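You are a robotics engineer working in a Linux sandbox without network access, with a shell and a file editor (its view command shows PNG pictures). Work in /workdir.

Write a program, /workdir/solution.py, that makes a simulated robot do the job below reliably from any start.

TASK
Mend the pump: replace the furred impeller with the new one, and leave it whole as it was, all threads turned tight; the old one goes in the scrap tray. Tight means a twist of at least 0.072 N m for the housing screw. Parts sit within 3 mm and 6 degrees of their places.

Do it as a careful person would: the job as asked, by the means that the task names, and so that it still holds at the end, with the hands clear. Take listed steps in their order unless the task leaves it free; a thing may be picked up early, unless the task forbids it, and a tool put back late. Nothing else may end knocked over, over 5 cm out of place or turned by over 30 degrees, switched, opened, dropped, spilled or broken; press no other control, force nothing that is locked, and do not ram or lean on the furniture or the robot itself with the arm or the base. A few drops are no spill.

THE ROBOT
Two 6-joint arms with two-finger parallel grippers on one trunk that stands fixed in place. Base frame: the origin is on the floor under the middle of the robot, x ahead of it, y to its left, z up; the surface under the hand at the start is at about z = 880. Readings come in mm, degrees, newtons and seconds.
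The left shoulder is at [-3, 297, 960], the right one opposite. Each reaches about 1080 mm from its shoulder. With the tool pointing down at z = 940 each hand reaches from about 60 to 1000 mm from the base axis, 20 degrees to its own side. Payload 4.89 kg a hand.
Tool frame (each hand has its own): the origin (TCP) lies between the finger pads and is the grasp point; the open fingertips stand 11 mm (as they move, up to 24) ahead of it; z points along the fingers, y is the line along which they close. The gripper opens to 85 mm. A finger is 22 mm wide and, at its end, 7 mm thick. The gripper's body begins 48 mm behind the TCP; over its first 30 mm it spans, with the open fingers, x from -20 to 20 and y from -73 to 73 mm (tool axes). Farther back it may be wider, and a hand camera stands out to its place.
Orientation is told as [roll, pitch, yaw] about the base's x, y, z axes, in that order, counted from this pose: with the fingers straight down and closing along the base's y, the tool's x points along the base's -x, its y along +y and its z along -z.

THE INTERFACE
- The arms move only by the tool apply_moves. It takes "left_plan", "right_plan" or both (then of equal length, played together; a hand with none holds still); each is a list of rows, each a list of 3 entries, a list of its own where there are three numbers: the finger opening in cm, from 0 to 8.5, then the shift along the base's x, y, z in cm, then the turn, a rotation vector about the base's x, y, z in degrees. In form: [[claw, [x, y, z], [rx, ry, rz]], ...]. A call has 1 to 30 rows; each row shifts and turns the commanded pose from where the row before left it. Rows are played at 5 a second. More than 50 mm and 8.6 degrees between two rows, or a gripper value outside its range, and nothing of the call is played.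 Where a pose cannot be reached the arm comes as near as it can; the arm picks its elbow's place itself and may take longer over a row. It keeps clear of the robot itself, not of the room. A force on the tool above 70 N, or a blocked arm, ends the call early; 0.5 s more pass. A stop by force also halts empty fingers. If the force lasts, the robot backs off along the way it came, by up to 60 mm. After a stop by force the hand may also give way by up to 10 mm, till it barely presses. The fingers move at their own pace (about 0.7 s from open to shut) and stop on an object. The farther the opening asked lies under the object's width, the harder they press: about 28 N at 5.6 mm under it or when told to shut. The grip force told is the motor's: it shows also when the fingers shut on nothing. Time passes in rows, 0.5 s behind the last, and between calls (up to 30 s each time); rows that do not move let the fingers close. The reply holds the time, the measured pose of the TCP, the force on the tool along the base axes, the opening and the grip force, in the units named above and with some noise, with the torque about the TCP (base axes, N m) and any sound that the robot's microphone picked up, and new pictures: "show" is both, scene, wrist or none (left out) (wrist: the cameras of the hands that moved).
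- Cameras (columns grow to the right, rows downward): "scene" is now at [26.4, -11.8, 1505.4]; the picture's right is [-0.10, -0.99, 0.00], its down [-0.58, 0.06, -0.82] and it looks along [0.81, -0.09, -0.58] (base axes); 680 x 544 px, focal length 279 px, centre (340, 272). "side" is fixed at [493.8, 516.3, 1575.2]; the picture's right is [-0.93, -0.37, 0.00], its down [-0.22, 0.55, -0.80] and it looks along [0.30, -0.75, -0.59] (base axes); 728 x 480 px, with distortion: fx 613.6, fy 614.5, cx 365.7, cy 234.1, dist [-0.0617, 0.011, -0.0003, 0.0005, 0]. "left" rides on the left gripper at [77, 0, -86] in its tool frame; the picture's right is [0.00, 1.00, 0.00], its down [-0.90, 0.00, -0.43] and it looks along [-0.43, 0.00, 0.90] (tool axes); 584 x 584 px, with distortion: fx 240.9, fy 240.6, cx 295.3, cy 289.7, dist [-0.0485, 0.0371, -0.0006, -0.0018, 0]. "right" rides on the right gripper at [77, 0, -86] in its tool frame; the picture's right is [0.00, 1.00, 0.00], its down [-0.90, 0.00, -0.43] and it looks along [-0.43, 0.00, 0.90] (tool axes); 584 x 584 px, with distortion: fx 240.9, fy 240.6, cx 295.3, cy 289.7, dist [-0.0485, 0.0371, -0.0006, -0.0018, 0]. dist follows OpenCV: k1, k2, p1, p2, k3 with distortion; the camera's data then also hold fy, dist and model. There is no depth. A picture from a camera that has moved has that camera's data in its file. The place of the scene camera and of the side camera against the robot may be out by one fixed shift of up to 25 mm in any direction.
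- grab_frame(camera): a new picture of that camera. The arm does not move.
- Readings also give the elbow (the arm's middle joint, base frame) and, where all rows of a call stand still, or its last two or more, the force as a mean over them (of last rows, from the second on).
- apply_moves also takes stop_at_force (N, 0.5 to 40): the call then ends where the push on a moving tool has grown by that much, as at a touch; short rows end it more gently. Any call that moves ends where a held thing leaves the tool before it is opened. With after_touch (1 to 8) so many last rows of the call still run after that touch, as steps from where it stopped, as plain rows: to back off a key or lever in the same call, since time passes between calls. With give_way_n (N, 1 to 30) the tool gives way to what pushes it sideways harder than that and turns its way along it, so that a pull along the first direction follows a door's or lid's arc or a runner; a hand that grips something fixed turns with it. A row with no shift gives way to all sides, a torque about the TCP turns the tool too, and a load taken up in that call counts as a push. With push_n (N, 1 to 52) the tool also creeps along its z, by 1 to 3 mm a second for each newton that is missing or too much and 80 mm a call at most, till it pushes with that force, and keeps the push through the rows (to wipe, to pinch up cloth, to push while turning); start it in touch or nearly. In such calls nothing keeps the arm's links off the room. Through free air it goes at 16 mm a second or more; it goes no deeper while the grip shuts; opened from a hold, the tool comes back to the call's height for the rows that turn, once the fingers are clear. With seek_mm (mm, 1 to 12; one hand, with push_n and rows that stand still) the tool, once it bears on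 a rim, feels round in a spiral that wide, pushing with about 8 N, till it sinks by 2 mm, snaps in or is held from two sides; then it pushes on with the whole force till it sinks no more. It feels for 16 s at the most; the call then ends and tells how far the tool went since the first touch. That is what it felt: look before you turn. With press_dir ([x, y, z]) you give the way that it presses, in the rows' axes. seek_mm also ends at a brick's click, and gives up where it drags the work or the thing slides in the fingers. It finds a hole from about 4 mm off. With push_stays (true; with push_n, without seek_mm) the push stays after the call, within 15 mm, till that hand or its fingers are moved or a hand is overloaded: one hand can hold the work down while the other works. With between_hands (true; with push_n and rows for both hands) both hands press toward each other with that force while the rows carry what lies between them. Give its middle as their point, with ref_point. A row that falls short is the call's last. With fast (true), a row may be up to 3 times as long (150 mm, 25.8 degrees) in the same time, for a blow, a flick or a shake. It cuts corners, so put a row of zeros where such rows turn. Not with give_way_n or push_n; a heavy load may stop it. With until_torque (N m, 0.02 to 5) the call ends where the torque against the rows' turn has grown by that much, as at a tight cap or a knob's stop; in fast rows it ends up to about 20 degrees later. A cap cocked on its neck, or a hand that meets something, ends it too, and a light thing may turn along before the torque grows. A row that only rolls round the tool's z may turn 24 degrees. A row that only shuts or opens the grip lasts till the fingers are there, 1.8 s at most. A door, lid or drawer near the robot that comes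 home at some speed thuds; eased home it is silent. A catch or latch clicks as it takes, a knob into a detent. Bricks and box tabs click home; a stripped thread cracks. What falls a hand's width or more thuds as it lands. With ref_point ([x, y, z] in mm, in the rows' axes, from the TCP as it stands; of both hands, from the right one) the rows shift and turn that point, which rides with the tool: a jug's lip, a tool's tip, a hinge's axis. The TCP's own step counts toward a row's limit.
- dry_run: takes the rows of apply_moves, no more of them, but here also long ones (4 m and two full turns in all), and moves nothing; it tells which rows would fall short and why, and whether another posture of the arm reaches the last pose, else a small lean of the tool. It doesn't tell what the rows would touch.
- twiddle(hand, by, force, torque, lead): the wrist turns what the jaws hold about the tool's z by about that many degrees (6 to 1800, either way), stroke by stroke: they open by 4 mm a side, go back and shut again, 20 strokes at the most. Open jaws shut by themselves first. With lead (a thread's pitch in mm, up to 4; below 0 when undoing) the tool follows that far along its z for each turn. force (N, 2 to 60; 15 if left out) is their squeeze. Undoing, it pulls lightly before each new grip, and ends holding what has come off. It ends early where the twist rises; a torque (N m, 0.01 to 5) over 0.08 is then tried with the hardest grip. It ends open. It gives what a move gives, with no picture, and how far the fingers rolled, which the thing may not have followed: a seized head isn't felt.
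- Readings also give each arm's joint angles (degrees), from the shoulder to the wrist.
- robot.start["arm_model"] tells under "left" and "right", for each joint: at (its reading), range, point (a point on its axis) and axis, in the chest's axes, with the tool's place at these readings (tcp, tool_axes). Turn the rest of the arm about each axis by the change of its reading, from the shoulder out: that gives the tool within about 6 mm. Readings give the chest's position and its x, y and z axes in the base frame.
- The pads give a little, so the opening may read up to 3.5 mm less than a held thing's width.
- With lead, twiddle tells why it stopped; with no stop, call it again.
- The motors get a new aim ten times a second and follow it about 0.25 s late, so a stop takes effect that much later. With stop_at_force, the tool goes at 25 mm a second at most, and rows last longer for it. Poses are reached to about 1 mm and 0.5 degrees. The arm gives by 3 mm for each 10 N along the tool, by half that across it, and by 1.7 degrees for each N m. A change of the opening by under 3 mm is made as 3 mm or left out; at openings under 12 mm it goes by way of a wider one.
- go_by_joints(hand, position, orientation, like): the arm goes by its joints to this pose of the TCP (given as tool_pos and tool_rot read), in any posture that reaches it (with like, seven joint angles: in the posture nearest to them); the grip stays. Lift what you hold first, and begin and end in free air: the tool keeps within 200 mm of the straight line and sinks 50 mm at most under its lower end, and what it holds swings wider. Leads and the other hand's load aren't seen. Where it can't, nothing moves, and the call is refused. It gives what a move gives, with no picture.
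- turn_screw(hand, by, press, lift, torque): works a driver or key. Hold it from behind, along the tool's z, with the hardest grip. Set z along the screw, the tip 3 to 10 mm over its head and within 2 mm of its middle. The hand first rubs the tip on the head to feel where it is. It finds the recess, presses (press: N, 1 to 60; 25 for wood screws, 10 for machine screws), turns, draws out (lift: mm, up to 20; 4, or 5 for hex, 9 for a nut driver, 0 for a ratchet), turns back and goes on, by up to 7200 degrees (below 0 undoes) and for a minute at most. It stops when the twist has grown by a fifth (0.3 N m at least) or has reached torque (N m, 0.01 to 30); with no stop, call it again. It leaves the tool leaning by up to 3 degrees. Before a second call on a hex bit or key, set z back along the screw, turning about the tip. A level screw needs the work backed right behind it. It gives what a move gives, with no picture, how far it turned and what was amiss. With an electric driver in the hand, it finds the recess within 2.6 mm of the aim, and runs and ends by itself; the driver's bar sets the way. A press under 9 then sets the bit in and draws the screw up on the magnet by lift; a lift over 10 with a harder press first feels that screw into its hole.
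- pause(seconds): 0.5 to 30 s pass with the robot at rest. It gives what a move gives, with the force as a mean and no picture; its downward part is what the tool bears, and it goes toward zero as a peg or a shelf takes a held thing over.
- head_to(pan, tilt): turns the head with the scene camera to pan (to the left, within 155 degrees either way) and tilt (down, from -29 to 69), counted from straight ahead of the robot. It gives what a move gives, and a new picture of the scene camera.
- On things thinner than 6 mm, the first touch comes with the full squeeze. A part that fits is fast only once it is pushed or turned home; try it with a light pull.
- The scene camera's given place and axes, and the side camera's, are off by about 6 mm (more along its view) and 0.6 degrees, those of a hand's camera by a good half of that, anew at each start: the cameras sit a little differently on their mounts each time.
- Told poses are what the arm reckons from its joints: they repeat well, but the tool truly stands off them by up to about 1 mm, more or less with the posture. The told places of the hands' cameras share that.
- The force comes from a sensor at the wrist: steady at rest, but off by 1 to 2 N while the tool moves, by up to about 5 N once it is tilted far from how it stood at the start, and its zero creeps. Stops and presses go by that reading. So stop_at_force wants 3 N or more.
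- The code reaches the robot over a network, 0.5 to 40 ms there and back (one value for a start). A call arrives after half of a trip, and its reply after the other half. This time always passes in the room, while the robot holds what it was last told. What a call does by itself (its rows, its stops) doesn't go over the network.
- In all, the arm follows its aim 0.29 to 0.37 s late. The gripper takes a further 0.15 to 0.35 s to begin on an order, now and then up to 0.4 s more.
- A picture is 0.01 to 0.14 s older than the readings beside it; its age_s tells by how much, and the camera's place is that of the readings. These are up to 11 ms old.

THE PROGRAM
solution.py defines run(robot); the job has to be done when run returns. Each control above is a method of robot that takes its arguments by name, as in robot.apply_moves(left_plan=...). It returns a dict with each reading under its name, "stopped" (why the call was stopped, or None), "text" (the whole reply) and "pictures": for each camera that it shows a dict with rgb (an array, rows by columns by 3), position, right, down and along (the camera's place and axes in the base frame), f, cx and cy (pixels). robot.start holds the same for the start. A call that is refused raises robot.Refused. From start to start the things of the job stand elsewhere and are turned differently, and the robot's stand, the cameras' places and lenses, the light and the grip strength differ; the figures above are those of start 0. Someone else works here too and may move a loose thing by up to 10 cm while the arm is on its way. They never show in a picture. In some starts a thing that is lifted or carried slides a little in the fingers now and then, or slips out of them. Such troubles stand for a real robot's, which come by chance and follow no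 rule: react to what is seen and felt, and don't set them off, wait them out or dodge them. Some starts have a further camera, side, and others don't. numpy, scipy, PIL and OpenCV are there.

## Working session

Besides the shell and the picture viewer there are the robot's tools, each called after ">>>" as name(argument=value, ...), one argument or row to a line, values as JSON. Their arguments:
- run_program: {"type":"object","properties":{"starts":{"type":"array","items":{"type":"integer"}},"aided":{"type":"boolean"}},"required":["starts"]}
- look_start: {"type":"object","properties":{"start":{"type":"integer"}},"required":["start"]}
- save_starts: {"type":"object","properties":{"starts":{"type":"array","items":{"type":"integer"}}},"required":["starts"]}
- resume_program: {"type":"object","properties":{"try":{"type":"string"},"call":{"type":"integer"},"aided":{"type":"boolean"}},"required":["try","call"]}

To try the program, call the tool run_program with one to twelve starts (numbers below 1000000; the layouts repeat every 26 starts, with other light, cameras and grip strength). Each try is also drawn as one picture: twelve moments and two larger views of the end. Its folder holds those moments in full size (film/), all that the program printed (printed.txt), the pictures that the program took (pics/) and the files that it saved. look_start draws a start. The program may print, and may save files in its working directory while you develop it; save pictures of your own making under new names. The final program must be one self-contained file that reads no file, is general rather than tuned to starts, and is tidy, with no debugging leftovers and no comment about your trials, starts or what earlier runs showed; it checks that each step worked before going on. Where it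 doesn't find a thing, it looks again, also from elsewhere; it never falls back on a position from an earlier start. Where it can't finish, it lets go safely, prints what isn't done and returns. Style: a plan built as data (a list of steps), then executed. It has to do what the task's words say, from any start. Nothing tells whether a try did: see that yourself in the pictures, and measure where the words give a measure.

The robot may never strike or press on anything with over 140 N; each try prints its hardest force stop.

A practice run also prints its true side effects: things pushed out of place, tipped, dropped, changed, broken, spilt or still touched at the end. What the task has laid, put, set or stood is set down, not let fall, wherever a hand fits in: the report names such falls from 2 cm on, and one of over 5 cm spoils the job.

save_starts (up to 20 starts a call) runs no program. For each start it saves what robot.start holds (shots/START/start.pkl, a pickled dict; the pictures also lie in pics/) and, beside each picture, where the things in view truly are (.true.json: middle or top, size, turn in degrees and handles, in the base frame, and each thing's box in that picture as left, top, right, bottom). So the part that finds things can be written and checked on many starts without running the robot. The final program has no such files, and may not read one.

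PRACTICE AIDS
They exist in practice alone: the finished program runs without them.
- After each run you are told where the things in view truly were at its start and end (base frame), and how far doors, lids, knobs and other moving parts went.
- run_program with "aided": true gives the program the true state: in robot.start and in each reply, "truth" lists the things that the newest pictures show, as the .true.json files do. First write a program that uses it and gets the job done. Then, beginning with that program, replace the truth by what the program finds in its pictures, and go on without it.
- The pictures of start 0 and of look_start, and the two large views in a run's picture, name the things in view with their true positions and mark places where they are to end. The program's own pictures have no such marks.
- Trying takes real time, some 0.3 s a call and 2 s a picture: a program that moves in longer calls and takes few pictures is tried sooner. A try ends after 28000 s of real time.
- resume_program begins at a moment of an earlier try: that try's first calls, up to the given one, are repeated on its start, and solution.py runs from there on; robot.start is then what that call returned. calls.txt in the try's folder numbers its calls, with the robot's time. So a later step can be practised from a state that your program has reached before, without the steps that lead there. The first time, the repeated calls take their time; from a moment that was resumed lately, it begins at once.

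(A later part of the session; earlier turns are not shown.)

>>> run_program(
  starts=[390,391,392,393,394,395,396,397,398,399,400,401],
  aided=true,
)

```text
start 390: the program ran to its end; ended at 1250 s after 593 calls; force stops 0; side effects: none; picture: runs/055_start390/film.png
truly, at the start (base frame, mm): new impeller middle [710.0, -297.0, 901.0], turned 110.0 degrees; strainer middle [795.0, -120.0, 981.0], turned -90.0 degrees; pump housing middle [786.0, -120.0, 998.0], turned -90.0 degrees; housing screw middle [795.0, -72.0, 957.0], turned -90.0 degrees; housing screw middle [795.0, -168.0, 957.0], turned -90.0 degrees; drainpump scrap top [825.0, 3.0, 894.0], turned -179.0 degrees
truly, at the end (base frame, mm): new impeller middle [795.0, -120.0, 969.0], turned 166.0 degrees; strainer middle [797.0, -121.0, 981.0], turned -89.0 degrees; pump housing middle [787.0, -120.0, 998.0], turned -91.0 degrees; housing screw middle [796.0, -73.0, 957.0], turned 132.0 degrees; housing screw middle [795.0, -169.0, 957.0], turned 107.0 degrees; furred impeller middle [825.0, 3.0, 907.0], turned -89.0 degrees; drainpump scrap top [825.0, 3.0, 894.0], turned -179.0 degrees; cross screwdriver middle [854.0, -296.0, 905.0], turned -91.0 degrees; pump motor middle [796.0, -121.0, 934.0], turned -90.0 degrees; drain pump job board middle [805.0, -120.0, 893.0], turned -90.0 degrees; washed stamp middle [950.0, -460.0, 915.0], turned -90.0 degrees
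truly, parts that move: ticket printer power switch turns from 0 (shut) to 24 (open) degrees: -0 at the start, -0 to -0 on the way, -0 at the end; ticket printer print key slides from 0 (shut) to 3 (open) mm: -0 at the start, -0 to -0 on the way, -0 at the end; ticket printer lid turns from 0 (shut) to 95 (open) degrees: -0 at the start, -0 to -0 on the way, -0 at the end; tickets drawer slides from 0 (shut) to 390 (open) mm: 0 at the start, 0 to 0 on the way, 0 at the end
[ WARN:0@1004.587] global loadsave.cpp:1063 imwrite_ Unsupported depth image for selected encoder is fallbacked to CV_8U.
Trying to fit the new impeller: the new impeller is no longer where it was seen.
Done: the pump has its new impeller and both screws are tight.

start 391: the program ran to its end; ended at 1174 s after 498 calls; force stops 0; side effects: none; picture: runs/055_start391/film.png
truly, at the start (base frame, mm): new impeller middle [710.0, -114.0, 901.0], turned -84.0 degrees; pump housing middle [786.0, 30.0, 998.0], turned -90.0 degrees; housing screw middle [795.0, -18.0, 957.0], turned -90.0 degrees; drainpump scrap top [805.0, 220.0, 894.0], turned -90.0 degrees; scrap tray middle [805.0, 220.0, 904.0], turned -90.0 degrees
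truly, at the end (base frame, mm): new impeller middle [795.0, 31.0, 969.0], turned -89.0 degrees; pump housing middle [786.0, 31.0, 998.0], turned -90.0 degrees; housing screw middle [792.0, 127.0, 893.0], turned -168.0 degrees; housing screw middle [795.0, 79.0, 962.0], turned -85.0 degrees; furred impeller middle [806.0, 219.0, 907.0], turned -65.0 degrees; drainpump scrap top [805.0, 220.0, 894.0], turned -90.0 degrees; scrap tray middle [805.0, 220.0, 904.0], turned -90.0 degrees; cross screwdriver middle [852.0, -147.0, 905.0], turned -90.0 degrees; washed stamp middle [950.0, -310.0, 915.0], turned -90.0 degrees
truly, parts that move: ticket printer power switch turns from 0 (shut) to 24 (open) degrees: -0 at the start, -0 to -0 on the way, -0 at the end; ticket printer print key slides from 0 (shut) to 3 (open) mm: -0 at the start, -0 to -0 on the way, -0 at the end; ticket printer lid turns from 0 (shut) to 95 (open) degrees: -0 at the start, -0 to -0 on the way, -0 at the end; tickets drawer slides from 0 (shut) to 390 (open) mm: 0 at the start, 0 to 0 on the way, 0 at the end
[ WARN:0@939.883] global loadsave.cpp:1063 imwrite_ Unsupported depth image for selected encoder is fallbacked to CV_8U.
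Trying to put in the left screw: the screw has slipped out of the left hand.
Trying to put in the right screw: the screw is not to be found.
Trying to put in the right screw: the screw is not to be found.
Trying to put in the right screw: the screw is not to be found.
Trying to put in the right screw: the right hand fell short of its goal.
Trying to put in the right screw: the right hand fell short of its goal.
Not done: put in the right screw; tighten the left screw; tighten the right screw; put the screwdriver back; clear the hands.

start 392: the program ran to its end; ended at 1590 s after 689 calls; force stops 0; side effects: none; picture: runs/055_start392/film.png
truly, at the start (base frame, mm): new impeller middle [708.0, -246.0, 900.0], turned -117.0 degrees; pump housing middle [786.0, -70.0, 998.0], turned -90.0 degrees; housing screw middle [795.0, -22.0, 957.0], turned -90.0 degrees; housing screw middle [795.0, -118.0, 957.0], turned -90.0 degrees; drainpump scrap top [817.0, 69.0, 894.0], turned -17.0 degrees; pump motor middle [795.0, -70.0, 934.0], turned -90.0 degrees
truly, at the end (base frame, mm): new impeller middle [796.0, -71.0, 969.0], turned -89.0 degrees; pump housing middle [787.0, -71.0, 998.0], turned -89.0 degrees; housing screw middle [780.0, 3.0, 893.0], turned 28.0 degrees; housing screw middle [758.0, -162.0, 893.0], turned -128.0 degrees; furred impeller middle [817.0, 68.0, 907.0], turned -107.0 degrees; drainpump scrap top [817.0, 69.0, 894.0], turned -17.0 degrees; cross screwdriver middle [857.0, -245.0, 905.0], turned -90.0 degrees; pump motor middle [796.0, -71.0, 934.0], turned -90.0 degrees; washed stamp middle [950.0, -410.0, 915.0], turned -90.0 degrees
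truly, parts that move: ticket printer power switch turns from 0 (shut) to 24 (open) degrees: -0 at the start, -0 to -0 on the way, -0 at the end; ticket printer print key slides from 0 (shut) to 3 (open) mm: -0 at the start, -0 to -0 on the way, -0 at the end; ticket printer lid turns from 0 (shut) to 95 (open) degrees: -0 at the start, -0 to -0 on the way, -0 at the end; tickets drawer slides from 0 (shut) to 390 (open) mm: 0 at the start, 0 to 0 on the way, 0 at the end
Trying to undo the left screw: the screwdriver has slipped out of the right hand.
Trying to undo the right screw: the screwdriver does not sit straight in the hand.
[ WARN:0@1284.239] global loadsave.cpp:1063 imwrite_ Unsupported depth image for selected encoder is fallbacked to CV_8U.
Trying to take out the right screw: the screw does not come out.
Trying to take out the right screw: the screwdriver has slipped out of the right hand.
Trying to take out the right screw: the screw has slipped out of the right hand.
Trying to fit the new impeller: the new impeller is no longer where it was seen.
Trying to put in the left screw: the screw has slipped out of the left hand.
Trying to put in the left screw: the screw is not to be found.
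Trying to put in the left screw: the screw is not to be found.
Trying to put in the left screw: the screw is not to be found.
Trying to put in the left screw: the screw is not to be found.
Not done: put in the left screw; put in the right screw; tighten the left screw; tighten the right screw; put the screwdriver back; clear the hands.

start 393: the program ran to its end; ended at 1288 s after 601 calls; force stops 0; side effects: none; picture: runs/055_start393/film.png
truly, at the start (base frame, mm): new impeller middle [679.0, -21.0, 903.0], turned 174.0 degrees; pump housing middle [736.0, 80.0, 998.0], turned -90.0 degrees; housing screw middle [745.0, 32.0, 957.0], turned -90.0 degrees; drainpump scrap top [755.0, 270.0, 894.0], turned -90.0 degrees; scrap tray middle [755.0, 270.0, 904.0], turned -90.0 degrees
truly, at the end (base frame, mm): new impeller middle [745.0, 80.0, 969.0], turned -150.0 degrees; pump housing middle [736.0, 81.0, 998.0], turned -91.0 degrees; housing screw middle [745.0, 128.0, 962.0], turned 125.0 degrees; housing screw middle [632.0, -79.0, 888.0], turned 116.0 degrees; furred impeller middle [754.0, 269.0, 907.0], turned -64.0 degrees; drainpump scrap top [755.0, 270.0, 894.0], turned -90.0 degrees; scrap tray middle [755.0, 270.0, 904.0], turned -90.0 degrees; pump motor middle [745.0, 80.0, 934.0], turned -90.0 degrees; washed stamp middle [900.0, -260.0, 915.0], turned -90.0 degrees; drain pump job board middle [755.0, 80.0, 893.0], turned -90.0 degrees; cross screwdriver middle [807.0, -96.0, 905.0], turned -92.0 degrees
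truly, parts that move: ticket printer power switch turns from 0 (shut) to 24 (open) degrees: -0 at the start, -0 to -0 on the way, -0 at the end; ticket printer print key slides from 0 (shut) to 3 (open) mm: -0 at the start, -0 to -0 on the way, -0 at the end; ticket printer lid turns from 0 (shut) to 95 (open) degrees: -0 at the start, -0 to -0 on the way, -0 at the end; tickets drawer slides from 0 (shut) to 390 (open) mm: 0 at the start, 0 to 0 on the way, 0 at the end
[ WARN:0@954.087] global loadsave.cpp:1063 imwrite_ Unsupported depth image for selected encoder is fallbacked to CV_8U.
Trying to put in the right screw: the screw must be laid down and gripped anew.
Trying to put in the right screw: the screw does not go down on its seat.
Trying to put in the right screw: the screw is not to be found.
Trying to put in the right screw: the screw is not to be found.
Trying to put in the right screw: the screw is not to be found.
Not done: put in the right screw; tighten the left screw; tighten the right screw; put the screwdriver back; clear the hands.

start 394: the program ran to its end; ended at 1268 s after 588 calls; force stops 0; side effects: none; picture: runs/055_start394/film.png
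truly, at the start (base frame, mm): new impeller middle [776.0, -239.0, 903.0], turned 108.0 degrees; pump housing middle [836.0, -120.0, 998.0], turned -90.0 degrees; housing screw middle [845.0, -72.0, 957.0], turned -90.0 degrees; drainpump scrap top [855.0, 70.0, 894.0], turned -90.0 degrees; cross screwdriver middle [905.0, -295.0, 905.0], turned -90.0 degrees
truly, at the end (base frame, mm): new impeller middle [845.0, -119.0, 969.0], turned 90.0 degrees; pump housing middle [836.0, -119.0, 998.0], turned -89.0 degrees; housing screw middle [845.0, -72.0, 957.0], turned 130.0 degrees; furred impeller middle [857.0, 70.0, 907.0], turned -61.0 degrees; drainpump scrap top [855.0, 70.0, 894.0], turned -90.0 degrees; cross screwdriver middle [906.0, -294.0, 905.0], turned -90.0 degrees; pump motor middle [845.0, -120.0, 934.0], turned -90.0 degrees; drain pump job board middle [855.0, -120.0, 893.0], turned -90.0 degrees
truly, parts that move: ticket printer power switch turns from 0 (shut) to 24 (open) degrees: -0 at the start, -0 to -0 on the way, -0 at the end; ticket printer print key slides from 0 (shut) to 3 (open) mm: -0 at the start, -0 to -0 on the way, -0 at the end; ticket printer lid turns from 0 (shut) to 95 (open) degrees: -0 at the start, -0 to -0 on the way, -0 at the end; tickets drawer slides from 0 (shut) to 390 (open) mm: 0 at the start, 0 to 0 on the way, 0 at the end
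[ WARN:0@1025.908] global loadsave.cpp:1063 imwrite_ Unsupported depth image for selected encoder is fallbacked to CV_8U.
Done: the pump has its new impeller and both screws are tight.

start 395: the program ran to its end; ended at 1224 s after 580 calls; force stops 0; side effects: none; picture: runs/055_start395/film.png
truly, at the start (base frame, mm): new impeller middle [714.0, -140.0, 902.0], turned 20.0 degrees; strainer middle [795.0, 30.0, 981.0], turned -90.0 degrees; pump housing middle [786.0, 30.0, 998.0], turned -90.0 degrees; housing screw middle [795.0, 78.0, 957.0], turned -90.0 degrees; housing screw middle [795.0, -18.0, 957.0], turned -90.0 degrees; furred impeller middle [795.0, 30.0, 969.0], turned -90.0 degrees; drainpump scrap top [805.0, 220.0, 894.0], turned -90.0 degrees; pump motor middle [795.0, 30.0, 934.0], turned -90.0 degrees; cross screwdriver middle [855.0, -145.0, 905.0], turned -90.0 degrees
truly, at the end (base frame, mm): new impeller middle [795.0, 29.0, 969.0], turned 31.0 degrees; strainer middle [795.0, 29.0, 981.0], turned -90.0 degrees; pump housing middle [786.0, 28.0, 998.0], turned -89.0 degrees; housing screw middle [795.0, 77.0, 957.0], turned 87.0 degrees; housing screw middle [795.0, -19.0, 957.0], turned -40.0 degrees; furred impeller middle [804.0, 220.0, 907.0], turned -61.0 degrees; drainpump scrap top [805.0, 220.0, 894.0], turned -90.0 degrees; scrap tray middle [805.0, 220.0, 904.0], turned -90.0 degrees; cross screwdriver middle [857.0, -146.0, 905.0], turned -91.0 degrees; washed stamp middle [950.0, -310.0, 915.0], turned -90.0 degrees
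truly, parts that move: ticket printer power switch turns from 0 (shut) to 24 (open) degrees: -0 at the start, -0 to -0 on the way, -0 at the end; ticket printer print key slides from 0 (shut) to 3 (open) mm: -0 at the start, -0 to -0 on the way, -0 at the end; tickets drawer slides from 0 (shut) to 390 (open) mm: 0 at the start, 0 to 0 on the way, 0 at the end
[ WARN:0@945.782] global loadsave.cpp:1063 imwrite_ Unsupported depth image for selected encoder is fallbacked to CV_8U.
Trying to put in the right screw: the screw has slipped out of the right hand.
Done: the pump has its new impeller and both screws are tight.

start 396: the program ran to its end; ended at 1414 s after 679 calls; force stops 0; side effects: none; picture: runs/055_start396/film.png
truly, at the start (base frame, mm): new impeller middle [714.0, -198.0, 902.0], turned -148.0 degrees; pump housing middle [786.0, -70.0, 998.0], turned -90.0 degrees; housing screw middle [795.0, -118.0, 957.0], turned -90.0 degrees; drainpump scrap top [805.0, 120.0, 894.0], turned -90.0 degrees; cross screwdriver middle [855.0, -245.0, 905.0], turned -90.0 degrees; scrap tray middle [805.0, 120.0, 904.0], turned -90.0 degrees; pump motor middle [795.0, -70.0, 934.0], turned -90.0 degrees; drain pump job board middle [805.0, -70.0, 893.0], turned -90.0 degrees
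truly, at the end (base frame, mm): new impeller middle [795.0, -71.0, 969.0], turned -147.0 degrees; pump housing middle [787.0, -70.0, 998.0], turned -91.0 degrees; housing screw middle [796.0, -22.0, 957.0], turned 144.0 degrees; housing screw middle [795.0, -118.0, 957.0], turned 106.0 degrees; furred impeller middle [806.0, 119.0, 907.0], turned -57.0 degrees; drainpump scrap top [805.0, 120.0, 894.0], turned -90.0 degrees; cross screwdriver middle [856.0, -244.0, 905.0], turned -90.0 degrees; scrap tray middle [805.0, 120.0, 904.0], turned -90.0 degrees; pump motor middle [795.0, -70.0, 934.0], turned -90.0 degrees; washed stamp middle [950.0, -410.0, 915.0], turned -90.0 degrees
truly, parts that move: ticket printer power switch turns from 0 (shut) to 24 (open) degrees: -0 at the start, -0 to -0 on the way, -0 at the end; ticket printer lid turns from 0 (shut) to 95 (open) degrees: -0 at the start, -0 to -0 on the way, -0 at the end; tickets drawer slides from 0 (shut) to 390 (open) mm: 0 at the start, 0 to 0 on the way, 0 at the end; ticket printer print key slides from 0 (shut) to 3 (open) mm: -0 at the start, -0 to -0 on the way, -0 at the end
[ WARN:0@1051.040] global loadsave.cpp:1063 imwrite_ Unsupported depth image for selected encoder is fallbacked to CV_8U.
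Trying to fit the new impeller: the new impeller does not sit right.
Done: the pump has its new impeller and both screws are tight.

start 397: the program ran to its end; ended at 1181 s after 585 calls; force stops 0; side effects: none; picture: runs/055_start397/film.png
truly, at the start (base frame, mm): new impeller middle [737.0, -79.0, 903.0], turned 178.0 degrees; strainer middle [745.0, 80.0, 981.0], turned -90.0 degrees; pump housing middle [736.0, 80.0, 998.0], turned -90.0 degrees; housing screw middle [745.0, 32.0, 957.0], turned -90.0 degrees; furred impeller middle [745.0, 80.0, 969.0], turned -90.0 degrees; drainpump scrap top [755.0, 270.0, 894.0], turned -90.0 degrees; cross screwdriver middle [805.0, -95.0, 905.0], turned -90.0 degrees; scrap tray middle [755.0, 270.0, 904.0], turned -90.0 degrees; pump motor middle [745.0, 80.0, 934.0], turned -90.0 degrees
truly, at the end (base frame, mm): new impeller middle [745.0, 80.0, 969.0], turned -151.0 degrees; strainer middle [745.0, 79.0, 981.0], turned -90.0 degrees; pump housing middle [737.0, 80.0, 998.0], turned -91.0 degrees; housing screw middle [745.0, 32.0, 957.0], turned 48.0 degrees; furred impeller middle [754.0, 271.0, 907.0], turned -61.0 degrees; drainpump scrap top [755.0, 270.0, 894.0], turned -90.0 degrees; scrap tray middle [755.0, 270.0, 904.0], turned -90.0 degrees; pump motor middle [746.0, 80.0, 934.0], turned -90.0 degrees; washed stamp middle [900.0, -260.0, 915.0], turned -90.0 degrees; drain pump job board middle [755.0, 80.0, 893.0], turned -90.0 degrees; cross screwdriver middle [807.0, -96.0, 905.0], turned -91.0 degrees
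truly, parts that move: ticket printer power switch turns from 0 (shut) to 24 (open) degrees: -0 at the start, -0 to -0 on the way, -0 at the end; ticket printer print key slides from 0 (shut) to 3 (open) mm: -0 at the start, -0 to -0 on the way, -0 at the end; ticket printer lid turns from 0 (shut) to 95 (open) degrees: -0 at the start, -0 to -0 on the way, -0 at the end; tickets drawer slides from 0 (shut) to 390 (open) mm: 0 at the start, 0 to 0 on the way, 0 at the end
Trying to undo the left screw: the screwdriver has slipped out of the right hand.
[ WARN:0@947.032] global loadsave.cpp:1063 imwrite_ Unsupported depth image for selected encoder is fallbacked to CV_8U.
Trying to put in the right screw: the screw has slipped out of the right hand.
Trying to put in the right screw: the screw must be laid down and gripped anew.
Done: the pump has its new impeller and both screws are tight.

start 398: the program ran to its end; ended at 1210 s after 481 calls; force stops 0; side effects: none; picture: runs/055_start398/film.png
truly, at the start (base frame, mm): new impeller middle [753.0, -221.0, 903.0], turned 61.0 degrees; pump housing middle [786.0, -70.0, 998.0], turned -90.0 degrees; housing screw middle [795.0, -22.0, 957.0], turned -90.0 degrees; drainpump scrap top [805.0, 120.0, 894.0], turned -90.0 degrees
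truly, at the end (base frame, mm): new impeller middle [795.0, -70.0, 969.0], turned 90.0 degrees; pump housing middle [786.0, -70.0, 998.0], turned -90.0 degrees; housing screw middle [795.0, -22.0, 962.0], turned -173.0 degrees; housing screw middle [761.0, -112.0, 964.0], turned 107.0 degrees; furred impeller middle [805.0, 118.0, 907.0], turned -58.0 degrees; drainpump scrap top [805.0, 120.0, 894.0], turned -90.0 degrees; cross screwdriver middle [856.0, -244.0, 905.0], turned -91.0 degrees; scrap tray middle [805.0, 120.0, 904.0], turned -90.0 degrees; pump motor middle [795.0, -70.0, 934.0], turned -90.0 degrees; washed stamp middle [950.0, -410.0, 915.0], turned -90.0 degrees
truly, parts that move: ticket printer power switch turns from 0 (shut) to 24 (open) degrees: -0 at the start, -0 to -0 on the way, -0 at the end; ticket printer print key slides from 0 (shut) to 3 (open) mm: -0 at the start, -0 to -0 on the way, -0 at the end; ticket printer lid turns from 0 (shut) to 95 (open) degrees: -0 at the start, -0 to -0 on the way, -0 at the end; tickets drawer slides from 0 (shut) to 390 (open) mm: 0 at the start, 0 to 0 on the way, 0 at the end
[ WARN:0@1010.267] global loadsave.cpp:1063 imwrite_ Unsupported depth image for selected encoder is fallbacked to CV_8U.
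Trying to put in the right screw: the screw has slipped out of the right hand.
Trying to put in the right screw: the screw is not to be found.
Trying to put in the right screw: the screw is not to be found.
Trying to put in the right screw: the screw is not to be found.
Trying to put in the right screw: the screw is not to be found.
Not done: put in the right screw; tighten the left screw; tighten the right screw; put the screwdriver back; clear the hands.

start 399: the program ran to its end; ended at 1343 s after 475 calls; force stops 0; side effects: none; picture: runs/055_start399/film.png
truly, at the start (base frame, mm): new impeller middle [775.0, -150.0, 903.0], turned -90.0 degrees; strainer middle [795.0, -20.0, 981.0], turned -90.0 degrees; pump housing middle [786.0, -20.0, 998.0], turned -90.0 degrees; housing screw middle [795.0, 28.0, 957.0], turned -90.0 degrees; housing screw middle [795.0, -68.0, 957.0], turned -90.0 degrees; drainpump scrap top [841.0, 103.0, 894.0], turned -180.0 degrees; pump motor middle [795.0, -20.0, 934.0], turned -90.0 degrees; scrap tray middle [841.0, 103.0, 904.0], turned -180.0 degrees; drain pump job board middle [805.0, -20.0, 893.0], turned -90.0 degrees
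truly, at the end (base frame, mm): new impeller middle [796.0, -20.0, 969.0], turned -91.0 degrees; strainer middle [796.0, -20.0, 981.0], turned -90.0 degrees; pump housing middle [787.0, -20.0, 998.0], turned -90.0 degrees; housing screw middle [753.0, 74.0, 893.0], turned 7.0 degrees; housing screw middle [763.0, -100.0, 893.0], turned 76.0 degrees; furred impeller middle [841.0, 102.0, 907.0], turned -91.0 degrees; drainpump scrap top [841.0, 103.0, 894.0], turned -180.0 degrees; cross screwdriver middle [856.0, -195.0, 905.0], turned -90.0 degrees; washed stamp middle [950.0, -360.0, 915.0], turned -90.0 degrees; scrap tray middle [841.0, 103.0, 904.0], turned -180.0 degrees
truly, parts that move: ticket printer power switch turns from 0 (shut) to 24 (open) degrees: -0 at the start, -0 to -0 on the way, -0 at the end; ticket printer print key slides from 0 (shut) to 3 (open) mm: -0 at the start, -0 to -0 on the way, -0 at the end; ticket printer lid turns from 0 (shut) to 95 (open) degrees: -0 at the start, -0 to -0 on the way, -0 at the end; tickets drawer slides from 0 (shut) to 390 (open) mm: 0 at the start, 0 to 0 on the way, 0 at the end
[ WARN:0@1031.062] global loadsave.cpp:1063 imwrite_ Unsupported depth image for selected encoder is fallbacked to CV_8U.
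Trying to take out the left screw: the screw has slipped out of the left hand.
Trying to take out the right screw: the screw has slipped out of the right hand.
Trying to put in the left screw: the screw is not to be found.
Trying to put in the left screw: the screw is not to be found.
Trying to put in the left screw: the screw is not to be found.
Trying to put in the left screw: the screw is not to be found.
Trying to put in the left screw: the screw is not to be found.
Not done: put in the left screw; put in the right screw; tighten the left screw; tighten the right screw; put the screwdriver back; clear the hands.

start 400: the program ran to its end; ended at 1245 s after 467 calls; force stops 0; side effects: none; picture: runs/055_start400/film.png
truly, at the start (base frame, mm): new impeller middle [713.0, -114.0, 902.0], turned -176.0 degrees; pump housing middle [786.0, 30.0, 998.0], turned -90.0 degrees; housing screw middle [795.0, 78.0, 957.0], turned -90.0 degrees; drainpump scrap top [805.0, 220.0, 894.0], turned -90.0 degrees; scrap tray middle [805.0, 220.0, 904.0], turned -90.0 degrees; pump motor middle [795.0, 30.0, 934.0], turned -90.0 degrees
truly, at the end (base frame, mm): new impeller middle [795.0, 30.0, 969.0], turned -150.0 degrees; pump housing middle [787.0, 30.0, 998.0], turned -90.0 degrees; housing screw middle [779.0, 106.0, 893.0], turned 161.0 degrees; housing screw middle [796.0, 78.0, 962.0], turned -87.0 degrees; furred impeller middle [805.0, 220.0, 907.0], turned -61.0 degrees; drainpump scrap top [805.0, 220.0, 894.0], turned -90.0 degrees; scrap tray middle [805.0, 220.0, 904.0], turned -90.0 degrees; cross screwdriver middle [852.0, -146.0, 905.0], turned -90.0 degrees; washed stamp middle [950.0, -310.0, 915.0], turned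 -90.0 degrees
truly, parts that move: ticket printer power switch turns from 0 (shut) to 24 (open) degrees: -0 at the start, -0 to -0 on the way, -0 at the end; ticket printer print key slides from 0 (shut) to 3 (open) mm: -0 at the start, -0 to -0 on the way, -0 at the end; ticket printer lid turns from 0 (shut) to 95 (open) degrees: -0 at the start, -0 to -0 on the way, -0 at the end; tickets drawer slides from 0 (shut) to 390 (open) mm: 0 at the start, 0 to 0 on the way, 0 at the end
[ WARN:0@967.164] global loadsave.cpp:1063 imwrite_ Unsupported depth image for selected encoder is fallbacked to CV_8U.
Trying to take out the left screw: the screw has slipped out of the left hand.
Trying to put in the right screw: the screw is not to be found.
Trying to put in the right screw: the screw is not to be found.
Trying to put in the right screw: the screw is not to be found.
Trying to put in the right screw: the screw is not to be found.
Trying to put in the right screw: the screw is not to be found.
Not done: put in the right screw; tighten the left screw; tighten the right screw; put the screwdriver back; clear the hands.

start 401: the program ran to its end; ended at 849 s after 380 calls; force stops 0; side effects: none; picture: runs/055_start401/film.png
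truly, at the start (base frame, mm): new impeller middle [846.0, -224.0, 903.0], turned -169.0 degrees; pump housing middle [836.0, -120.0, 998.0], turned -90.0 degrees; housing screw middle [845.0, -168.0, 957.0], turned -90.0 degrees; drainpump scrap top [855.0, 70.0, 894.0], turned -90.0 degrees
truly, at the end (base frame, mm): new impeller middle [845.0, -120.0, 969.0], turned 148.0 degrees; pump housing middle [836.0, -121.0, 998.0], turned -89.0 degrees; housing screw middle [732.0, -277.0, 883.0], turned -178.0 degrees; furred impeller middle [858.0, 70.0, 907.0], turned -60.0 degrees; drainpump scrap top [855.0, 70.0, 894.0], turned -90.0 degrees; cross screwdriver middle [905.0, -294.0, 905.0], turned -91.0 degrees; pump motor middle [845.0, -120.0, 934.0], turned -90.0 degrees; drain pump job board middle [855.0, -120.0, 893.0], turned -90.0 degrees
truly, parts that move: ticket printer power switch turns from 0 (shut) to 24 (open) degrees: -0 at the start, -0 to -0 on the way, -0 at the end; ticket printer print key slides from 0 (shut) to 3 (open) mm: -0 at the start, -0 to -0 on the way, -0 at the end; ticket printer lid turns from 0 (shut) to 95 (open) degrees: -0 at the start, -0 to -0 on the way, -0 at the end; tickets drawer slides from 0 (shut) to 390 (open) mm: 0 at the start, 0 to 0 on the way, 0 at the end
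[ WARN:0@1030.301] global loadsave.cpp:1063 imwrite_ Unsupported depth image for selected encoder is fallbacked to CV_8U.
Trying to put in the left screw: the screw has slipped out of the left hand.
Trying to put in the left screw: the left hand fell short of its goal.
Trying to put in the left screw: the left hand fell short of its goal.
Trying to put in the left screw: the left hand fell short of its goal.
Trying to put in the left screw: the left hand fell short of its goal.
Not done: put in the left screw; put in the right screw; tighten the left screw; tighten the right screw; put the screwdriver back; clear the hands.
```

```bash
cd /workdir && ls && wc -l src/* && ls runs | tail -15 && python3 dev/t82.py 055 2>&1 | head -150
```

```text
dev
pics
runs
shots
solution.py
src
src_bak038
src_bak039
src_bak040
src_bak044
src_bak046
src_bak047
src_bak052
src_bak053
src_bak055
start0
   102 src/10_geom.py
   293 src/20_vision.py
   305 src/30_shapes.py
   325 src/40_motion.py
   212 src/50_bench.py
   393 src/60_screws.py
   184 src/65_loose.py
   233 src/70_job.py
    36 src/80_run.py
  2083 total
054_start385
054_start386
054_start388
055_start390
055_start391
055_start392
055_start393
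055_start394
055_start395
055_start396
055_start397
055_start398
055_start399
055_start400
055_start401
== 055_start390 [795.0, -120.0, 934.0]
         the new impeller is no longer where it was seen t 569.9
== 055_start391 [795.0, 30.0, 934.0]
   screw 696.2 put in the left scre from (8 48 984) -> ['(-3 97 893) yaw -168.0 tilt 78', '(-130 -158 883) yaw 154.0 tilt 78']
         the screw is not to be found t 933.5
         the screw is not to be found t 1011.2
         the screw is not to be found t 1098.5
         the right hand fell short of its goal t 1158.9
         the right hand fell short of its goal t 1166.4
== 055_start392 [795.0, -70.0, 934.0]
   screwdriver 81.7 undo the left screw  REAL -> ['(82 -169 903) yaw -93.0 tilt 79']
         the screwdriver does not sit straight in the hand t 312.4
         the screw does not come out t 584.5
   screwdriver 820.3 take out the right s REAL -> ['(156 -203 896) yaw -108.0 tilt 4']
   screw 885.1 take out the right s from (-35 -100 980) -> ['(-112 155 884) yaw 169.0 tilt 77', '(-37 -92 893) yaw -128.0 tilt 78']
         the new impeller is no longer where it was seen t 1036.0
   screw 1237.2 put in the left scre from (7 46 983) -> ['(6 49 969) yaw 171.0 tilt 11', '(-37 -92 893) yaw -128.0 tilt 78']
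         the screw is not to be found t 1323.8
         the screw is not to be found t 1404.5
         the screw is not to be found t 1496.2
         the screw is not to be found t 1581.7
== 055_start393 [745.0, 80.0, 934.0]
         the screw must be laid down and gripped anew t 783.1
         the screw does not go down on its seat t 988.5
         the screw is not to be found t 1086.8
         the screw is not to be found t 1175.1
         the screw is not to be found t 1278.5
== 055_start394 [845.0, -120.0, 934.0]
== 055_start395 [796.0, 30.0, 934.0]
   screw 768.7 put in the right scr REAL -> ['(-1 48 962) yaw 121.0 tilt 0', '(-123 -165 883) yaw -174.0 tilt 78']
== 055_start396 [796.0, -70.0, 934.0]
         the new impeller does not sit right t 657.4
== 055_start397 [745.0, 80.0, 934.0]
   screwdriver 81.9 undo the left screw  REAL -> ['(71 -173 905) yaw -95.0 tilt 0']
   screw 764.0 put in the right scr from (-43 -109 980) -> ['(0 48 962) yaw 125.0 tilt 0', '(-50 -105 893) yaw 96.0 tilt 78']
         the screw must be laid down and gripped anew t 792.3
== 055_start398 [795.0, -70.0, 934.0]
   screw 805.0 put in the right scr from (7 -46 989) -> ['(0 48 962) yaw -173.0 tilt 0', '(-34 -42 964) yaw 107.0 tilt 78']
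         the screw is not to be found t 921.4
         the screw is not to be found t 1010.5
         the screw is not to be found t 1107.3
         the screw is not to be found t 1201.3
== 055_start399 [796.0, -20.0, 934.0]
   screw 425.1 take out the left sc from (-18 73 982) -> ['(-43 94 893) yaw 7.0 tilt 78', '(0 -48 962) yaw 166.0 tilt 0']
   screw 473.8 take out the right s from (-25 -81 982) -> ['(-43 94 893) yaw 7.0 tilt 78', '(-33 -80 893) yaw 76.0 tilt 78']
         the screw is not to be found t 897.0
         the screw is not to be found t 1007.8
         the screw is not to be found t 1116.0
         the screw is not to be found t 1223.3
         the screw is not to be found t 1334.7
== 055_start400 [796.0, 30.0, 934.0]
   screw 375.1 take out the left sc from (-13 63 985) -> ['(-17 76 893) yaw 161.0 tilt 78', '(0 -48 962) yaw 127.0 tilt 0']
         the screw is not to be found t 880.8
         the screw is not to be found t 970.0
         the screw is not to be found t 1075.1
         the screw is not to be found t 1148.2
         the screw is not to be found t 1236.7
== 055_start401 [845.0, -120.0, 934.0]
   screw 751.4 put in the left scre from (-1 48 977) -> ['(0 48 962) yaw 154.0 tilt 0', '(-113 -157 883) yaw -178.0 tilt 78']
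         the left hand fell short of its goal t 816.3
         the left hand fell short of its goal t 824.1
         the left hand fell short of its goal t 831.9
         the left hand fell short of its goal t 839.4
```

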